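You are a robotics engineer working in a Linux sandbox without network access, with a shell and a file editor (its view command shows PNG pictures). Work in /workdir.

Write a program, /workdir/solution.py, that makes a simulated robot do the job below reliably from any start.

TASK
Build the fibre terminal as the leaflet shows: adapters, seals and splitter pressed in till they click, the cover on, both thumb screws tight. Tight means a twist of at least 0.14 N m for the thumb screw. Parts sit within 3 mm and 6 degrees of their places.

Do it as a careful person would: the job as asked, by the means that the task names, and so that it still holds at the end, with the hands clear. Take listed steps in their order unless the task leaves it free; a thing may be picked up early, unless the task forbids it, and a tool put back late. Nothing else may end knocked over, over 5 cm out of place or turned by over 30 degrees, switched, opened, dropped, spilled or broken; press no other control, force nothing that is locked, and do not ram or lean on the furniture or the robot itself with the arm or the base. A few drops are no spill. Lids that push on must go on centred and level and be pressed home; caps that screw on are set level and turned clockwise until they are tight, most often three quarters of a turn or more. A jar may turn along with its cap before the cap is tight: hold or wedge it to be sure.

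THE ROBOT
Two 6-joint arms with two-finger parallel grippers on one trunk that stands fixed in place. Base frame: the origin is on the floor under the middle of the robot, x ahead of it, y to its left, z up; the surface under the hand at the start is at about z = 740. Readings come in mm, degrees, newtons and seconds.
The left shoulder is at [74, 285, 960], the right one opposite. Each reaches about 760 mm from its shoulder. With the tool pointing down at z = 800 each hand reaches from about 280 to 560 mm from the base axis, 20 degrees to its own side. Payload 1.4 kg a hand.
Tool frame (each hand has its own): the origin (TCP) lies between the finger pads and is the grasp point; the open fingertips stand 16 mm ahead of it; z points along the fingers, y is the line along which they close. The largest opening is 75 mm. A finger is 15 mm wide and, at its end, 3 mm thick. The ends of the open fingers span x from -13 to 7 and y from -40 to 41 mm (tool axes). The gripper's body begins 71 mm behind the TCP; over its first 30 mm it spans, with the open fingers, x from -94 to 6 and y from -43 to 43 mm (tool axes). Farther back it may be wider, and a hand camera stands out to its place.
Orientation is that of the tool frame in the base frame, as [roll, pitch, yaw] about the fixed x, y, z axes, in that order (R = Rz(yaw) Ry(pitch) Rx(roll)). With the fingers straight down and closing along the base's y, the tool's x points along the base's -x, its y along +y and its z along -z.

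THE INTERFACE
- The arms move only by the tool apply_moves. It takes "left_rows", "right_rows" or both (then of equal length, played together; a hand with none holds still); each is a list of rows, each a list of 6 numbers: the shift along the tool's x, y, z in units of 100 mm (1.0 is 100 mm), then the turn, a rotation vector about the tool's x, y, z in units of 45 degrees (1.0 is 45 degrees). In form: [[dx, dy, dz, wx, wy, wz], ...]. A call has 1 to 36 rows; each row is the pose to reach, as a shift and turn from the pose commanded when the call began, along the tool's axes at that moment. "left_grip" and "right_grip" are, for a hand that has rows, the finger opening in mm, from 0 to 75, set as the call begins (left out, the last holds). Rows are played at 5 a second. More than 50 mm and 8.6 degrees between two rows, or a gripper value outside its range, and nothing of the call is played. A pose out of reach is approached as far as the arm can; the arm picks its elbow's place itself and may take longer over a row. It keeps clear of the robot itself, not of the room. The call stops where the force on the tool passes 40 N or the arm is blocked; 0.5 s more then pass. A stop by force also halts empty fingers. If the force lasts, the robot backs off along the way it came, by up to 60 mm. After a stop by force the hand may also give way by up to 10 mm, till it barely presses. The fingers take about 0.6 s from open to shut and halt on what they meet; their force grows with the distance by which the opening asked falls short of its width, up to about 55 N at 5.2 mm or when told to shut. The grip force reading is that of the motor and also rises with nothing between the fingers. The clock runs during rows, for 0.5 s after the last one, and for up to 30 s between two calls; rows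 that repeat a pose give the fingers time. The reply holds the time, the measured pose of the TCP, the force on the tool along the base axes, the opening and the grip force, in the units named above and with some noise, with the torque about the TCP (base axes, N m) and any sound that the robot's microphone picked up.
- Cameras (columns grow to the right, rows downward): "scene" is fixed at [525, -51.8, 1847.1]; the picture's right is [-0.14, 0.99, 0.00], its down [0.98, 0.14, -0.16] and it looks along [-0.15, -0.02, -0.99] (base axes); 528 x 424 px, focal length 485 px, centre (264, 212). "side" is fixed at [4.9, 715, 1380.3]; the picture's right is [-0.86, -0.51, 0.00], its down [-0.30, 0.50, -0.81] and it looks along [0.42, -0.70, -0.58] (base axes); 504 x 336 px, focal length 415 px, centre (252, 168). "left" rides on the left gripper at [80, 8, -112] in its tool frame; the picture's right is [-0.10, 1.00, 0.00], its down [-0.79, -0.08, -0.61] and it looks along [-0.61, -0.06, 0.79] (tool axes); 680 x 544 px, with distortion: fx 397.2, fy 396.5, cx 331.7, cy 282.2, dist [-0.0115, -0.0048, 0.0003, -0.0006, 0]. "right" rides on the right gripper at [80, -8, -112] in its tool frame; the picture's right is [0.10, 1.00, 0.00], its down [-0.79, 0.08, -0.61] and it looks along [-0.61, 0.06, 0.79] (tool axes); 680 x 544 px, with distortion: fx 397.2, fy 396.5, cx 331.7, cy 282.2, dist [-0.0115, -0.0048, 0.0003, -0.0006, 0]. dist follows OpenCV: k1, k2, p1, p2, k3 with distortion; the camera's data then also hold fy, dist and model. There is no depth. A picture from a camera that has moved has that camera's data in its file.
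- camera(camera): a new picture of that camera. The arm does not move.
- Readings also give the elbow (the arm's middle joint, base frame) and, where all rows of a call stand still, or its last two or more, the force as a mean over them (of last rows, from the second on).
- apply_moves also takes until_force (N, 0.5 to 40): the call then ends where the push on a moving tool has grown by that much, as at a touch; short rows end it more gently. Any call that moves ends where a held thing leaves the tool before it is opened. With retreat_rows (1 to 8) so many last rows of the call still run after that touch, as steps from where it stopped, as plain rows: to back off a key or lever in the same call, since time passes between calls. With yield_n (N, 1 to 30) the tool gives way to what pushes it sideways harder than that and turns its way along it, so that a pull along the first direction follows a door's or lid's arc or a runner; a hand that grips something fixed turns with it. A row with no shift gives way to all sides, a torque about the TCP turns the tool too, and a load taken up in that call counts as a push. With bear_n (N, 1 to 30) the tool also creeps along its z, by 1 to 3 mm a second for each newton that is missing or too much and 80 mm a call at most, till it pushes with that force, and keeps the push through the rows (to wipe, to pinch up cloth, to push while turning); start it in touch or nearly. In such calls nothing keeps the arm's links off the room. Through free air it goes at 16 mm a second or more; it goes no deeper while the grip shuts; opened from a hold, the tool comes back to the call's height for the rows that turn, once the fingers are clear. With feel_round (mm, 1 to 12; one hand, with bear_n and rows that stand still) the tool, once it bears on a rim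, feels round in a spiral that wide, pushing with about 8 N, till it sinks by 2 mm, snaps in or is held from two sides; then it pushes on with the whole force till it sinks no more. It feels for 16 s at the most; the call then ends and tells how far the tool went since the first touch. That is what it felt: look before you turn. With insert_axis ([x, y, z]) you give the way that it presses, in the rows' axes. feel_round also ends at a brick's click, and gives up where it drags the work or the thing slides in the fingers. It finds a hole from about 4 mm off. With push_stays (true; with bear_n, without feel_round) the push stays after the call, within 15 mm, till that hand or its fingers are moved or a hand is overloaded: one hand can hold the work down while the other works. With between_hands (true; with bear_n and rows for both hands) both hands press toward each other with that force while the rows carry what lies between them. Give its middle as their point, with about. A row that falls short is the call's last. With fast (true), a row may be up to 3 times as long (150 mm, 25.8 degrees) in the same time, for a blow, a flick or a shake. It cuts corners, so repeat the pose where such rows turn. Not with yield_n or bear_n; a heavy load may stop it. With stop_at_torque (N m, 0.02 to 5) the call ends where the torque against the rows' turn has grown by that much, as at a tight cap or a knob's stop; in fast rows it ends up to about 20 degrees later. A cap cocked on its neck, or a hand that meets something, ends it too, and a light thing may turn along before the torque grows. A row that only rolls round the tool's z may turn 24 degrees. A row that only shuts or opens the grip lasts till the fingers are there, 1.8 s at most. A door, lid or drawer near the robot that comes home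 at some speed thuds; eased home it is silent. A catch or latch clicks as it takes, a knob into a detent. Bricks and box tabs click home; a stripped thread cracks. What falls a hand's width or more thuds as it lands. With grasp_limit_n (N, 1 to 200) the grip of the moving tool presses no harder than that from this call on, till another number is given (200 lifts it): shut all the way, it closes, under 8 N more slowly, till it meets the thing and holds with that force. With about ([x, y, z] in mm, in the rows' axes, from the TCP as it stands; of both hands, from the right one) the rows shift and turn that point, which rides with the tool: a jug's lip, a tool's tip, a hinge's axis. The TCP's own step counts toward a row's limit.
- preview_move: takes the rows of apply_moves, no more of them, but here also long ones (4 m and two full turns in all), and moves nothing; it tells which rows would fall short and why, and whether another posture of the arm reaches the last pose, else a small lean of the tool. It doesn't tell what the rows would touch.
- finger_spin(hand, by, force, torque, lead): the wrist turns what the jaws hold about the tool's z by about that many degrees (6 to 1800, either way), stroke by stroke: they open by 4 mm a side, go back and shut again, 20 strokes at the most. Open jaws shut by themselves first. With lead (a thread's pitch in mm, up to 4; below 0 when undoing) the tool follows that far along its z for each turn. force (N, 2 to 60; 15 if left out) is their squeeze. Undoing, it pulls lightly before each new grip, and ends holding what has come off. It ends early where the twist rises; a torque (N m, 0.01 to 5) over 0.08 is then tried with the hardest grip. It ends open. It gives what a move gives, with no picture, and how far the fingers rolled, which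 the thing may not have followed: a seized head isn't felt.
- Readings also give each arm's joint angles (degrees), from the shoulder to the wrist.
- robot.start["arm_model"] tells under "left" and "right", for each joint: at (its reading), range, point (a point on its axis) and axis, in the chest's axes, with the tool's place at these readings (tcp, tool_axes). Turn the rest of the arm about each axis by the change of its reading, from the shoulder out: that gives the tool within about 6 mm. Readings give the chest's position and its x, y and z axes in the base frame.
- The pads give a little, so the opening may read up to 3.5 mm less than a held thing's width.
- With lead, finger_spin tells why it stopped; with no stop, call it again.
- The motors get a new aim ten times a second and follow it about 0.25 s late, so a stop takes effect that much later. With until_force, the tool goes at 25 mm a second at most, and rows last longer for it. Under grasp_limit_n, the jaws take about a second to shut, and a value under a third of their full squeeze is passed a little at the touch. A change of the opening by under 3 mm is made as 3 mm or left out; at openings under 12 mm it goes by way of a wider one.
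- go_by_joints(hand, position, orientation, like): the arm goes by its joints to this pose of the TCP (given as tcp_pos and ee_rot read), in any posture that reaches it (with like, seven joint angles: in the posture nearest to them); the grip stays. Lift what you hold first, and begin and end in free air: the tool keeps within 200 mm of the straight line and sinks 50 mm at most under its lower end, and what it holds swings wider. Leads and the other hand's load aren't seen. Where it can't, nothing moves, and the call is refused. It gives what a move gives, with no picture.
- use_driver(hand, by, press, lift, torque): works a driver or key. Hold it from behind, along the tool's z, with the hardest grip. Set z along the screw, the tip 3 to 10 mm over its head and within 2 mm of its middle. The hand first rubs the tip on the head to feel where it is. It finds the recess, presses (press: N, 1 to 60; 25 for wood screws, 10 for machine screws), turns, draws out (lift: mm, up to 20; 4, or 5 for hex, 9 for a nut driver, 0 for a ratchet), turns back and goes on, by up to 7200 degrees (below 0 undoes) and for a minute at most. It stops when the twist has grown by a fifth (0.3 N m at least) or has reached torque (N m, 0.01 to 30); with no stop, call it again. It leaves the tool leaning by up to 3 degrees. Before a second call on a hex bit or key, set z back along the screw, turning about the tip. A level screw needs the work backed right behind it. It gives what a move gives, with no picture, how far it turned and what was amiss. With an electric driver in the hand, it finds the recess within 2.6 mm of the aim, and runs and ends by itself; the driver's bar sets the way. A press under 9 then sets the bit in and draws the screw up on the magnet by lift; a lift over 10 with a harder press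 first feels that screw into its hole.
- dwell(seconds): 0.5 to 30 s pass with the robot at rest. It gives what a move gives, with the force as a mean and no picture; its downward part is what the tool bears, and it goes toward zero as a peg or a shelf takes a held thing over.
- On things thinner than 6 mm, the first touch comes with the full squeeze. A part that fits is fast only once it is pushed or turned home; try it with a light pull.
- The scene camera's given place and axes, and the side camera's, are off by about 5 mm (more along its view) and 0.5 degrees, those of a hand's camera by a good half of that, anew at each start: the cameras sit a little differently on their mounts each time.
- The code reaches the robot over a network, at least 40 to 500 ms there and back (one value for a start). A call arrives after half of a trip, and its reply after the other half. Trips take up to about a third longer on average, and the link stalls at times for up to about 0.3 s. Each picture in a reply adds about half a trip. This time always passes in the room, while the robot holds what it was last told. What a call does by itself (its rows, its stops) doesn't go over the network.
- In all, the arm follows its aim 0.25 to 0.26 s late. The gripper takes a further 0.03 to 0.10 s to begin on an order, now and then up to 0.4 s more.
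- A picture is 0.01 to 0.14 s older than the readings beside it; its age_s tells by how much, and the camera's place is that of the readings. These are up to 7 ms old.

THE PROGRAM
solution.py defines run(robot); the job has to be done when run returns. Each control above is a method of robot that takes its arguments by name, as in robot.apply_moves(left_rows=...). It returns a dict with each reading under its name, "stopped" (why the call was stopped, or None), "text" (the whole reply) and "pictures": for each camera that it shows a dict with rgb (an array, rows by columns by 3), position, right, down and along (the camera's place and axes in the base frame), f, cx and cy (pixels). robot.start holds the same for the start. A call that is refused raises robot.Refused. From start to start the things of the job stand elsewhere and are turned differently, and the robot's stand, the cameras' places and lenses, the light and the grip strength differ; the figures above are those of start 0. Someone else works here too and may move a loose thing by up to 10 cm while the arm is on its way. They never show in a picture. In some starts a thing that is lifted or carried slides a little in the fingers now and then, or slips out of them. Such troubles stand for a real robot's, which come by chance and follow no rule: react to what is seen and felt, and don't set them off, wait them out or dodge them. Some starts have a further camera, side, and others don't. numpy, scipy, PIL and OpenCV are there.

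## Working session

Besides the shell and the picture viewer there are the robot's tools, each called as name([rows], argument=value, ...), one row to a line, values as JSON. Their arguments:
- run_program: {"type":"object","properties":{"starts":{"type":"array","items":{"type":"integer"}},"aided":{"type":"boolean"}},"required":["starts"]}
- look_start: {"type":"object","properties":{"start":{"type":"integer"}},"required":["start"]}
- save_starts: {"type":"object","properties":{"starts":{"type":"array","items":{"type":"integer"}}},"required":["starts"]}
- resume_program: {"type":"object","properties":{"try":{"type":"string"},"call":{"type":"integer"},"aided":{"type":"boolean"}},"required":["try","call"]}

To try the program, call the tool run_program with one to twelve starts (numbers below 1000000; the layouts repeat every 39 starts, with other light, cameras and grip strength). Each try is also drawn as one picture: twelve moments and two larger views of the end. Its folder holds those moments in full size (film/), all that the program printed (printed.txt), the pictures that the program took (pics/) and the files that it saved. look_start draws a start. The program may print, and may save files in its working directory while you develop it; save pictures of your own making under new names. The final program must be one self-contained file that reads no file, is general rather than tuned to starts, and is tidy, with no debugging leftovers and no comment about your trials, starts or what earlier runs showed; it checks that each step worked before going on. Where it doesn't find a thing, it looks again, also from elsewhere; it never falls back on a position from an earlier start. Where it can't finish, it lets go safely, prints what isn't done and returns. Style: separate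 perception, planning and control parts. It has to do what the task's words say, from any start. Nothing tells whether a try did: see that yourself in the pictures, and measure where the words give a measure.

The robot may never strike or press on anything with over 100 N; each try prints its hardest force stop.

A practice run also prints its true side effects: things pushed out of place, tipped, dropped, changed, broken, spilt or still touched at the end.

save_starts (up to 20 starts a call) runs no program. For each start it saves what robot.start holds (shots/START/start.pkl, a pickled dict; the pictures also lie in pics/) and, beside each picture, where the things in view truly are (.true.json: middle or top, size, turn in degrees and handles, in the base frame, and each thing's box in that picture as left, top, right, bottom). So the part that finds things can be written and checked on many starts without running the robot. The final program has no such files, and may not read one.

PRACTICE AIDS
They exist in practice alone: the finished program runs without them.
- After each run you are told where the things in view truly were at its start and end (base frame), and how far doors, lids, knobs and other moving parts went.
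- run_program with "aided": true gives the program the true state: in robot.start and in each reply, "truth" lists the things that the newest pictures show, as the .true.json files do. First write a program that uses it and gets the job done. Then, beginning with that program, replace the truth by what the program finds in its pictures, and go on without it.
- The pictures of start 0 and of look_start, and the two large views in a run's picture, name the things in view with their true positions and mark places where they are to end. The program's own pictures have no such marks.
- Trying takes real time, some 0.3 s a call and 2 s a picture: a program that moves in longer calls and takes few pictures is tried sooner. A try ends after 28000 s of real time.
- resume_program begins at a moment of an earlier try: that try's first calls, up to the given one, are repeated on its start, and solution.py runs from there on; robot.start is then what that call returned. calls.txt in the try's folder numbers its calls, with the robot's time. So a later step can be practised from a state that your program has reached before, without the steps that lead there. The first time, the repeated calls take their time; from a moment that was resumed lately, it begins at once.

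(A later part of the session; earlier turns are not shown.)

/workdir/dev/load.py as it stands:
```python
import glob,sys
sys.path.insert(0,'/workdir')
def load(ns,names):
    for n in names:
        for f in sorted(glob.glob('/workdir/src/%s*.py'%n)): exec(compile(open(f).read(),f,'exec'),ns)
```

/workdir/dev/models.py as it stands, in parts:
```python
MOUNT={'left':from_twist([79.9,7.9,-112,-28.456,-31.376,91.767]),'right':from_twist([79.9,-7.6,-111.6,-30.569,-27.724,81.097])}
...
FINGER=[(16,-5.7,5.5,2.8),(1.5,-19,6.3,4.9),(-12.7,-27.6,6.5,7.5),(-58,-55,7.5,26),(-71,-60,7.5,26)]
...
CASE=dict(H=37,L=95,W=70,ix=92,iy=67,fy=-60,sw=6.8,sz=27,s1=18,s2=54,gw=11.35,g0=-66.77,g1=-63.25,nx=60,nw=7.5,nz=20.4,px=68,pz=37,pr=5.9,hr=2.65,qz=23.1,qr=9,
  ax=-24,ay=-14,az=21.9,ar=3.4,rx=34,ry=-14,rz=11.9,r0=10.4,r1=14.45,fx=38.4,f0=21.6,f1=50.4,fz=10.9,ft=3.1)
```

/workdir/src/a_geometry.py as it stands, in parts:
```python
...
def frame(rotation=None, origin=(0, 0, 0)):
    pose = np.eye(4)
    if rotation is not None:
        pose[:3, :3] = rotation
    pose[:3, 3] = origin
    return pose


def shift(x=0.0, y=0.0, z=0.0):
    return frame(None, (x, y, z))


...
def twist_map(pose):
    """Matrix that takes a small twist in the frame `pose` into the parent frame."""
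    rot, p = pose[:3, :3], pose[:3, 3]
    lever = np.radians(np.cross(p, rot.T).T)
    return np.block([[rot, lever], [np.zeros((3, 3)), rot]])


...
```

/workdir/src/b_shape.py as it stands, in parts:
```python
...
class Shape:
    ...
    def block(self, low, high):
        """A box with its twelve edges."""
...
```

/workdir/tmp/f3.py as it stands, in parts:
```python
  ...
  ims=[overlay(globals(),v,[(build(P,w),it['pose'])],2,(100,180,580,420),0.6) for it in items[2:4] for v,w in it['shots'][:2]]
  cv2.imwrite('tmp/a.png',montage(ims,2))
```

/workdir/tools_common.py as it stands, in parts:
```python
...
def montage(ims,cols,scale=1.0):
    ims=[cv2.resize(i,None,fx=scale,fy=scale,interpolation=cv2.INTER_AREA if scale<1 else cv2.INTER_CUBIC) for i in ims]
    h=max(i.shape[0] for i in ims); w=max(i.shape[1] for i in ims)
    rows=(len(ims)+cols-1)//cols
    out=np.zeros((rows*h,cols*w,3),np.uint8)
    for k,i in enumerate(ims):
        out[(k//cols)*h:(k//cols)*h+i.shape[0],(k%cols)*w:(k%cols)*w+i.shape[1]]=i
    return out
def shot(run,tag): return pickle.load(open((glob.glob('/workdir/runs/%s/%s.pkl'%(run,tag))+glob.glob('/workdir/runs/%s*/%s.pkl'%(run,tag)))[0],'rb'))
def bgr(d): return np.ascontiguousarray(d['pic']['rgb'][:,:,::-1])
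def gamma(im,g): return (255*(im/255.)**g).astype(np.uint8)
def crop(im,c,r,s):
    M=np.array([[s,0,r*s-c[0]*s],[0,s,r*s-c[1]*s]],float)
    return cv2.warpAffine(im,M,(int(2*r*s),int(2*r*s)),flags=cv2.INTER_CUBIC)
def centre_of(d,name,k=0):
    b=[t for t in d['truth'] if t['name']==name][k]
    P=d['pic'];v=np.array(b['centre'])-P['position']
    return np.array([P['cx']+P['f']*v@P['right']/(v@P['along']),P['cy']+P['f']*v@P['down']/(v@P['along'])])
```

```bash
cd /workdir; cat > tmp/a2.py <<'E'
import sys,time; sys.path.insert(0,'/workdir/dev')
from load import load; load(globals(),['a_'])
import pickle,base
np.set_printoptions(linewidth=190,suppress=True)
A=pickle.load(open('tmp/armdata.pkl','rb'));IDX=[0,1,3,4,5,6]
for a,b in zip(A,A[1:]): b['sg']=np.tanh((b['q']-a['q'])[IDX]/1.0) if b['k']>0 else np.zeros(6)
A[0]['sg']=np.zeros(6)
D=[o for o in A if o['quality']>0.7 and o['k']>0]
def FK(h,q): p,R=base.fk(h,q);return frame(R,p)
def diff(a,b): return np.r_[a[:3,3]-b[:3,3],Rotation.from_matrix(a[:3,:3]@b[:3,:3].T).as_rotvec(degrees=True)]
for o in D:
    q=base.ik(o['h'],o['tool'][:3,3],o['tool'][:3,:3]);T=FK(o['h'],q);J=[]
    for i in IDX: p=q.copy();p[i]+=0.01;J.append(diff(FK(o['h'],p),T)/0.01)
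    o['J']=np.array(J).T;o['e']=diff(o['true'],o['tool']);o['qq']=q
    o['tau']=-(o['J'][2]+ (np.cross(np.radians(o['J'][3:].T),T[:3,:3]@[-44,0,-120]))[:,2])/5  # moment arm of the hand's weight
    R=T[:3,:3];o['Jt']=np.block([[R,np.zeros((3,3))],[np.zeros((3,3)),R]])
    o['Jb']=np.linalg.inv(twist_map(shift(*(T[:3,3]-[60,300 if o['h']=='left' else -300,960]))))
    o['Jc']=np.linalg.inv(twist_map(shift(*(T[:3,3]-o['C'][:3,3]))))[:,[0,1,5]]
W=1/np.array([.5,.5,.5,.2,.2,.2])
def cols(o,kind):
    c=[(o['J'],3),(o['Jc'],0.3)]
    if 'shift' in kind: c.append((o['Jb'][:,:3],10))
    if 'brot' in kind: c.append((o['Jb'][:,3:],1))
    if 'tool' in kind: c.append((o['Jt'][:,:3],2));c.append((o['Jt'][:,3:],0.3))
    if 'lash' in kind: c.append((o['J']*o['sg'],0.3))
    if 'sag' in kind: c.append((o['J']*o['tau'],1))
    if 'gain' in kind: c.append((o['J']*(o['qq'][IDX]-[40,40,70,60,90,0])/57,1))
    return np.hstack([x for x,_ in c]),np.concatenate([np.full(x.shape[1],s) for x,s in c])
for kind in ([],['lash'],['shift'],['shift','lash'],['shift','lash','sag'],['shift','lash','tool'],['shift','lash','gain'],['shift','lash','brot'],['shift','lash','sag','tool'],['shift','lash','sag','tool','gain','brot']):
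  allr=[];X=[];loo=[]
  for s in (12,18,1,33,19,30):
    for h in ('left','right'):
        O=[o for o in D if (o['s'],o['h'])==(s,h)];sg=cols(O[0],kind)[1]
        def solve(O):
            B=np.vstack([cols(o,kind)[0]*W[:,None] for o in O]+[np.diag(1/sg)]);y=np.concatenate([o['e']*W for o in O]+[0*sg]);return np.linalg.lstsq(B,y,rcond=None)[0]
        x=solve(O);allr+=[o['e']-cols(o,kind)[0]@x for o in O];X.append(x)
        loo+=[o['e']-cols(o,kind)[0]@solve([p for p in O if p is not o]) for o in O]
  print(kind,np.std(allr,0).round(2),'loo',np.std(loo,0).round(2))
  if kind==['shift','lash','sag','tool']: print(np.delete(np.array(X),[6,7,8],1).round(1));print(np.mean(X,0).round(2))
E
time python tmp/a2.py
```

```text
[] [1.36 1.4  0.91 0.21 0.26 0.17] loo [1.58 1.62 1.02 0.21 0.28 0.18]
['lash'] [1.04 0.99 0.78 0.19 0.25 0.13] loo [1.35 1.29 1.04 0.21 0.28 0.15]
['shift'] [0.82 0.98 0.54 0.15 0.17 0.16] loo [0.93 1.11 0.63 0.16 0.18 0.18]
['shift', 'lash'] [0.53 0.55 0.44 0.14 0.16 0.11] loo [0.69 0.7  0.57 0.15 0.18 0.13]
['shift', 'lash', 'sag'] [0.47 0.51 0.39 0.13 0.13 0.11] loo [0.62 0.67 0.54 0.14 0.16 0.13]
['shift', 'lash', 'tool'] [0.37 0.38 0.45 0.12 0.12 0.1 ] loo [0.55 0.57 0.59 0.15 0.15 0.12]
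['shift', 'lash', 'gain'] [0.45 0.49 0.4  0.13 0.12 0.11] loo [0.63 0.68 0.58 0.15 0.15 0.14]
['shift', 'lash', 'brot'] [0.49 0.53 0.28 0.12 0.14 0.07] loo [0.65 0.7  0.38 0.13 0.17 0.08]
['shift', 'lash', 'sag', 'tool'] [0.32 0.34 0.4  0.1  0.1  0.1 ] loo [0.49 0.53 0.56 0.13 0.13 0.12]
[[  0.5   0.1  -1.2   1.2   3.2   1.6   4.2  -2.8   1.1  -0.8  -0.    0.7   0.1   0.   -0.   -0.2  -0.    0.1   0.   -0.   -0.1  -0.    0.1   1.6   0.4   0.1   0. ]
 [  0.1  -0.6   0.1  -0.3   0.2  -2.8   2.6  -0.4   0.7  -0.4   0.2  -0.3  -0.2  -0.   -0.   -0.1   0.    0.1  -0.   -0.1  -0.1  -0.    0.5   0.2   0.7   0.1   0. ]
 [  0.4   0.4  -1.6   5.2   0.7   2.9  19.8   5.1  -1.3  -0.4   0.4   0.1   0.1   0.1  -0.   -0.2  -0.   -0.   -0.1  -0.1   0.   -0.    0.1   0.8   1.6   0.   -0. ]
 [ -0.3  -0.7  -0.9   0.4   1.8  -2.9  -0.3   7.4  -1.5  -0.4   0.4  -0.9  -0.2   0.   -0.   -0.2  -0.   -0.   -0.1  -0.   -0.    0.    0.4   1.2   1.4   0.5   0. ]
 [  0.4   0.9  -0.3   2.1   2.5  -2.1   4.8  -3.4   0.4  -1.   -0.1   0.1   0.1   0.    0.   -0.2  -0.1  -0.   -0.   -0.   -0.   -0.   -0.2  -0.2   0.7   0.2   0. ]
 [ -0.2  -0.9   0.5   0.8  -0.    5.9   3.9  -4.4  -1.2  -1.2   0.2   0.5  -0.1   0.    0.1  -0.1  -0.   -0.   -0.1  -0.1  -0.    0.    0.3  -0.    1.2  -0.1   0. ]
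 [ -0.4  -1.3  -0.3  -2.3  -1.3   1.2  -9.7   4.5  -0.5  -0.4  -0.2  -0.4   0.   -0.   -0.   -0.1  -0.   -0.   -0.   -0.   -0.   -0.    0.8   0.4   0.7   0.5   0. ]
 [  0.4  -0.2  -1.7   4.9   1.4  -0.7  15.1   0.6  -6.9  -0.9   0.4  -0.3  -0.   -0.1  -0.   -0.2   0.   -0.1  -0.1  -0.2  -0.1  -0.    0.3   0.9   1.4  -0.1   0. ]
 [  0.   -0.5  -0.7  -1.    1.   -0.2  -4.1  -2.3   1.8  -0.5  -0.    0.1   0.2  -0.1   0.   -0.1   0.    0.    0.   -0.   -0.    0.    0.4   1.    1.1   0.    0. ]
 [  0.5   0.3  -1.    2.3   1.8   0.7   8.4  -1.4   0.3  -0.6   0.   -0.4  -0.1   0.    0.   -0.1  -0.   -0.   -0.   -0.   -0.    0.    0.2   0.6   0.6   0.1   0. ]
 [ -0.1  -1.5  -1.7  -2.3  -0.    0.7 -18.6   0.4  -6.   -0.6   0.3  -1.    0.1  -0.1  -0.   -0.1   0.    0.1  -0.1  -0.   -0.    0.    0.8   0.2   1.1  -0.    0. ]
 [  0.3   0.1  -0.1   1.5   0.7   0.8   6.8  -2.4  -3.4  -0.8  -0.   -0.7  -0.1   0.1   0.   -0.2   0.   -0.   -0.1  -0.1   0.   -0.   -0.    0.2   0.9   0.3   0. ]]
[ 0.13 -0.32 -0.73  1.03  0.99  0.42  0.    0.    0.01  2.73  0.06 -1.38 -0.66  0.12 -0.21 -0.01 -0.01 -0.   -0.15 -0.01 -0.   -0.04 -0.07 -0.03 -0.    0.32  0.57  0.99  0.13  0.  ]
['shift', 'lash', 'sag', 'tool', 'gain', 'brot'] [0.26 0.23 0.2  0.08 0.08 0.06] loo [0.44 0.4  0.34 0.11 0.11 0.07]
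real	0m1.874s
user	0m1.883s
sys	0m0.066s
```

```bash
cd /workdir
cat > tmp/v1.py <<'E'
import sys; sys.path.insert(0,'/workdir')
from tools_common import *
ims=[]
def blob(d,name):
    best=None
    for t in d['truth']:
        if t['name']==name:
            P=d['pic'];v=np.array(t['centre'])-P['position'];c=np.array([P['cx']+P['f']*v@P['right']/(v@P['along']),P['cy']+P['f']*v@P['down']/(v@P['along'])])
            if best is None or np.linalg.norm(c-[332,220])<best[0]: best=(np.linalg.norm(c-[332,220]),c,np.linalg.norm(v),t['yaw'])
    return best
for tag,name,g in [('seal%d'%k,'cable seal',0.45) for k in range(8)]+[('ada%d'%k,'flanged adapter',1) for k in range(5)]+[('scr%d'%k,'thumb screw',0.8) for k in range(5)]:
    d=shot('006',tag);b=blob(d,name);print(tag,b[1].round(),round(b[2]),b[3],d['read'][d['hand']+'_ee_rot'])
    im=crop(gamma(bgr(d),g),b[1],65,2.5);cv2.putText(im,tag,(3,14),0,0.5,(0,0,255));ims.append(im)
cv2.imwrite('tmp/a.png',montage(ims,6))
E
python tmp/v1.py
```

```text
seal0 [339. 182.] 171 -51.0 [179.9, 0.1, 70.1]
seal1 [336. 183.] 165 -51.0 [180.0, 19.8, 114.8]
seal2 [335. 181.] 171 -51.0 [-179.8, 0.3, 159.6]
seal3 [334. 175.] 165 -51.0 [179.8, 34.6, 160.1]
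seal4 [333. 178.] 167 -51.0 [180.0, 20.1, -155.1]
seal5 [333. 181.] 169 -51.0 [-179.8, 0.5, -110.3]
seal6 [332. 171.] 165 -51.0 [180.0, 34.7, -110.0]
seal7 [340. 168.] 164 -51.0 [179.8, 35.1, 70.2]
ada0 [332. 169.] 169 168.0 [179.9, 20.1, 96.0]
ada1 [335. 182.] 172 168.0 [179.9, 0.1, 141.1]
ada2 [336. 177.] 167 168.0 [-179.8, 19.5, -174.3]
ada3 [329. 178.] 171 168.0 [179.7, 0.4, -129.1]
ada4 [338. 176.] 166 168.0 [-179.7, 19.8, -83.7]
scr0 [334. 185.] 164 26.0 [-179.9, 10.2, -73.1]
scr1 [329. 182.] 165 26.0 [179.6, 10.2, -117.9]
scr2 [332. 185.] 167 26.0 [179.6, 0.1, -162.8]
scr3 [334. 190.] 164 26.0 [-179.9, 9.6, 152.3]
scr4 [334. 188.] 164 26.0 [-179.9, 9.9, 107.1]
```

View /workdir/tmp/a.png

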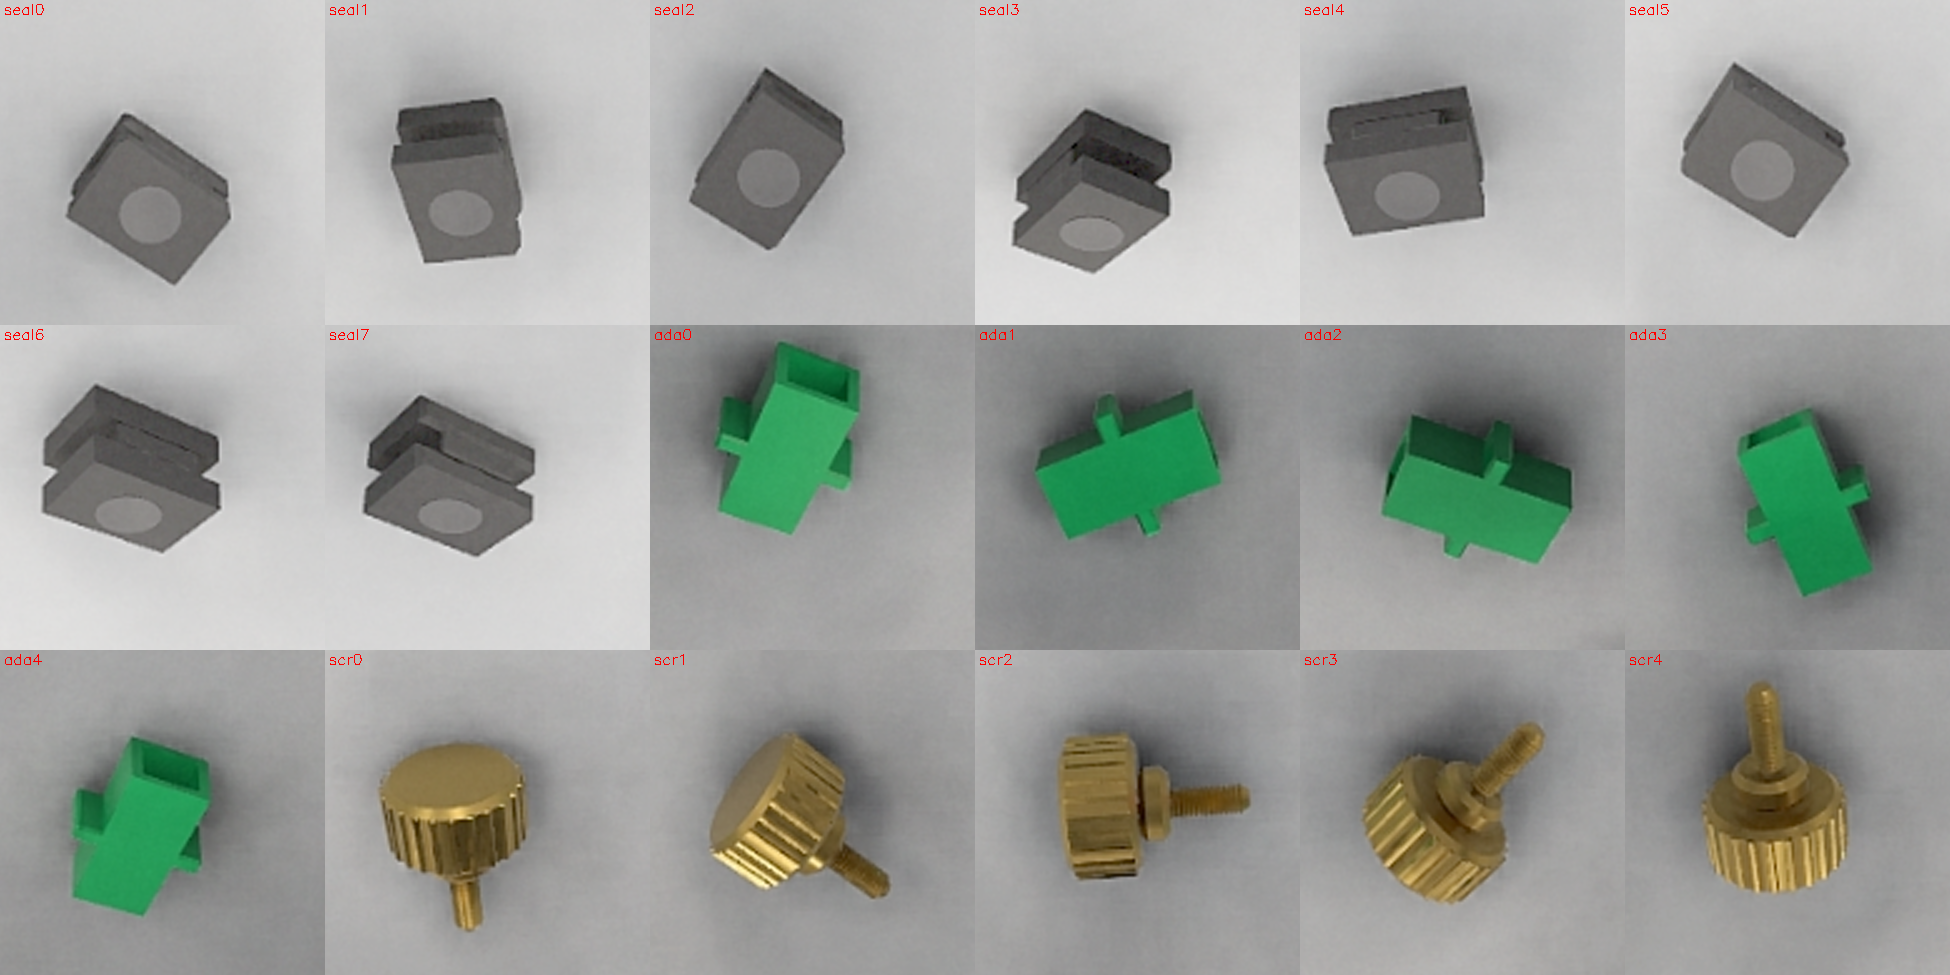

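```bash
cd /workdir; cat > tmp/v2.py <<'E'
exec(open('tmp/v1.py').read().split('for tag')[0])
for tag in ('seal1','seal3','seal4','seal6','seal7','seal0'):
    d=shot('006',tag);b=blob(d,'cable seal');im=bgr(d).astype(float)
    im=(255*np.clip(im/75,0,1)**0.9).astype(np.uint8)
    ims.append(crop(im,b[1]+[-12,6],42,7))
cv2.imwrite('tmp/a.png',montage(ims,3))
E
python tmp/v2.py
```

```text
(no output)
```

View /workdir/tmp/a.png

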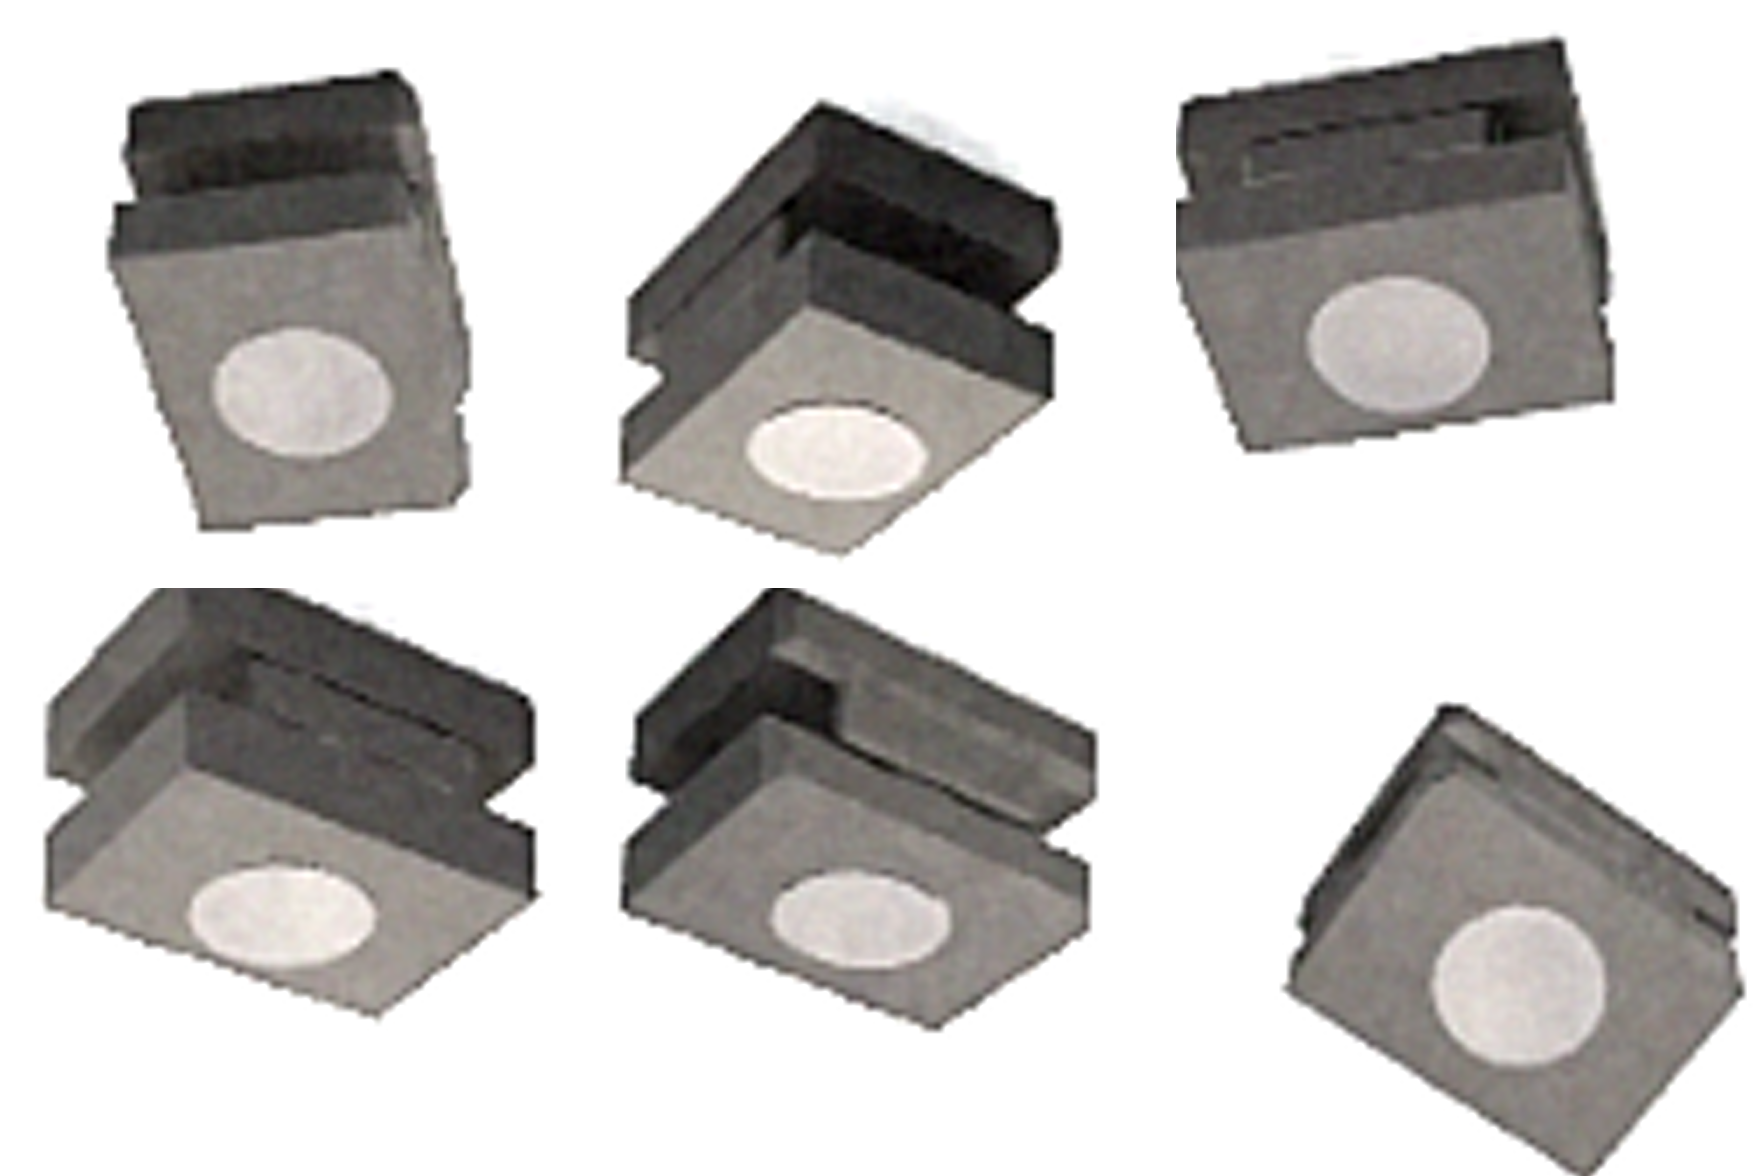

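```bash
cd /workdir; cat > tmp/v3.py <<'E'
exec(open('tmp/v1.py').read().split('for tag')[0])
for tag,name,r in [('cap0','desiccant capsule',65),('spl0','splitter cassette',110),('spl1','splitter cassette',110),('spo1','slack spool',80),('deck0','splice deck',200),('deck1','splice deck',200),('deck2','splice deck',200),('hold0','screw holder',120),('cov0','terminal cover',250),('cov1','terminal cover',250),('cov2','terminal cover',250),('cov4','terminal cover',250)]:
    d=shot('006',tag);b=blob(d,name)
    c=b[1] if b else (340,220)
    im=crop(bgr(d),c,r,250/r);cv2.putText(im,tag,(3,14),0,0.5,(0,0,255));ims.append(im)
cv2.imwrite('tmp/a.png',montage(ims,4))
E
python tmp/v3.py
```

```text
(no output)
```

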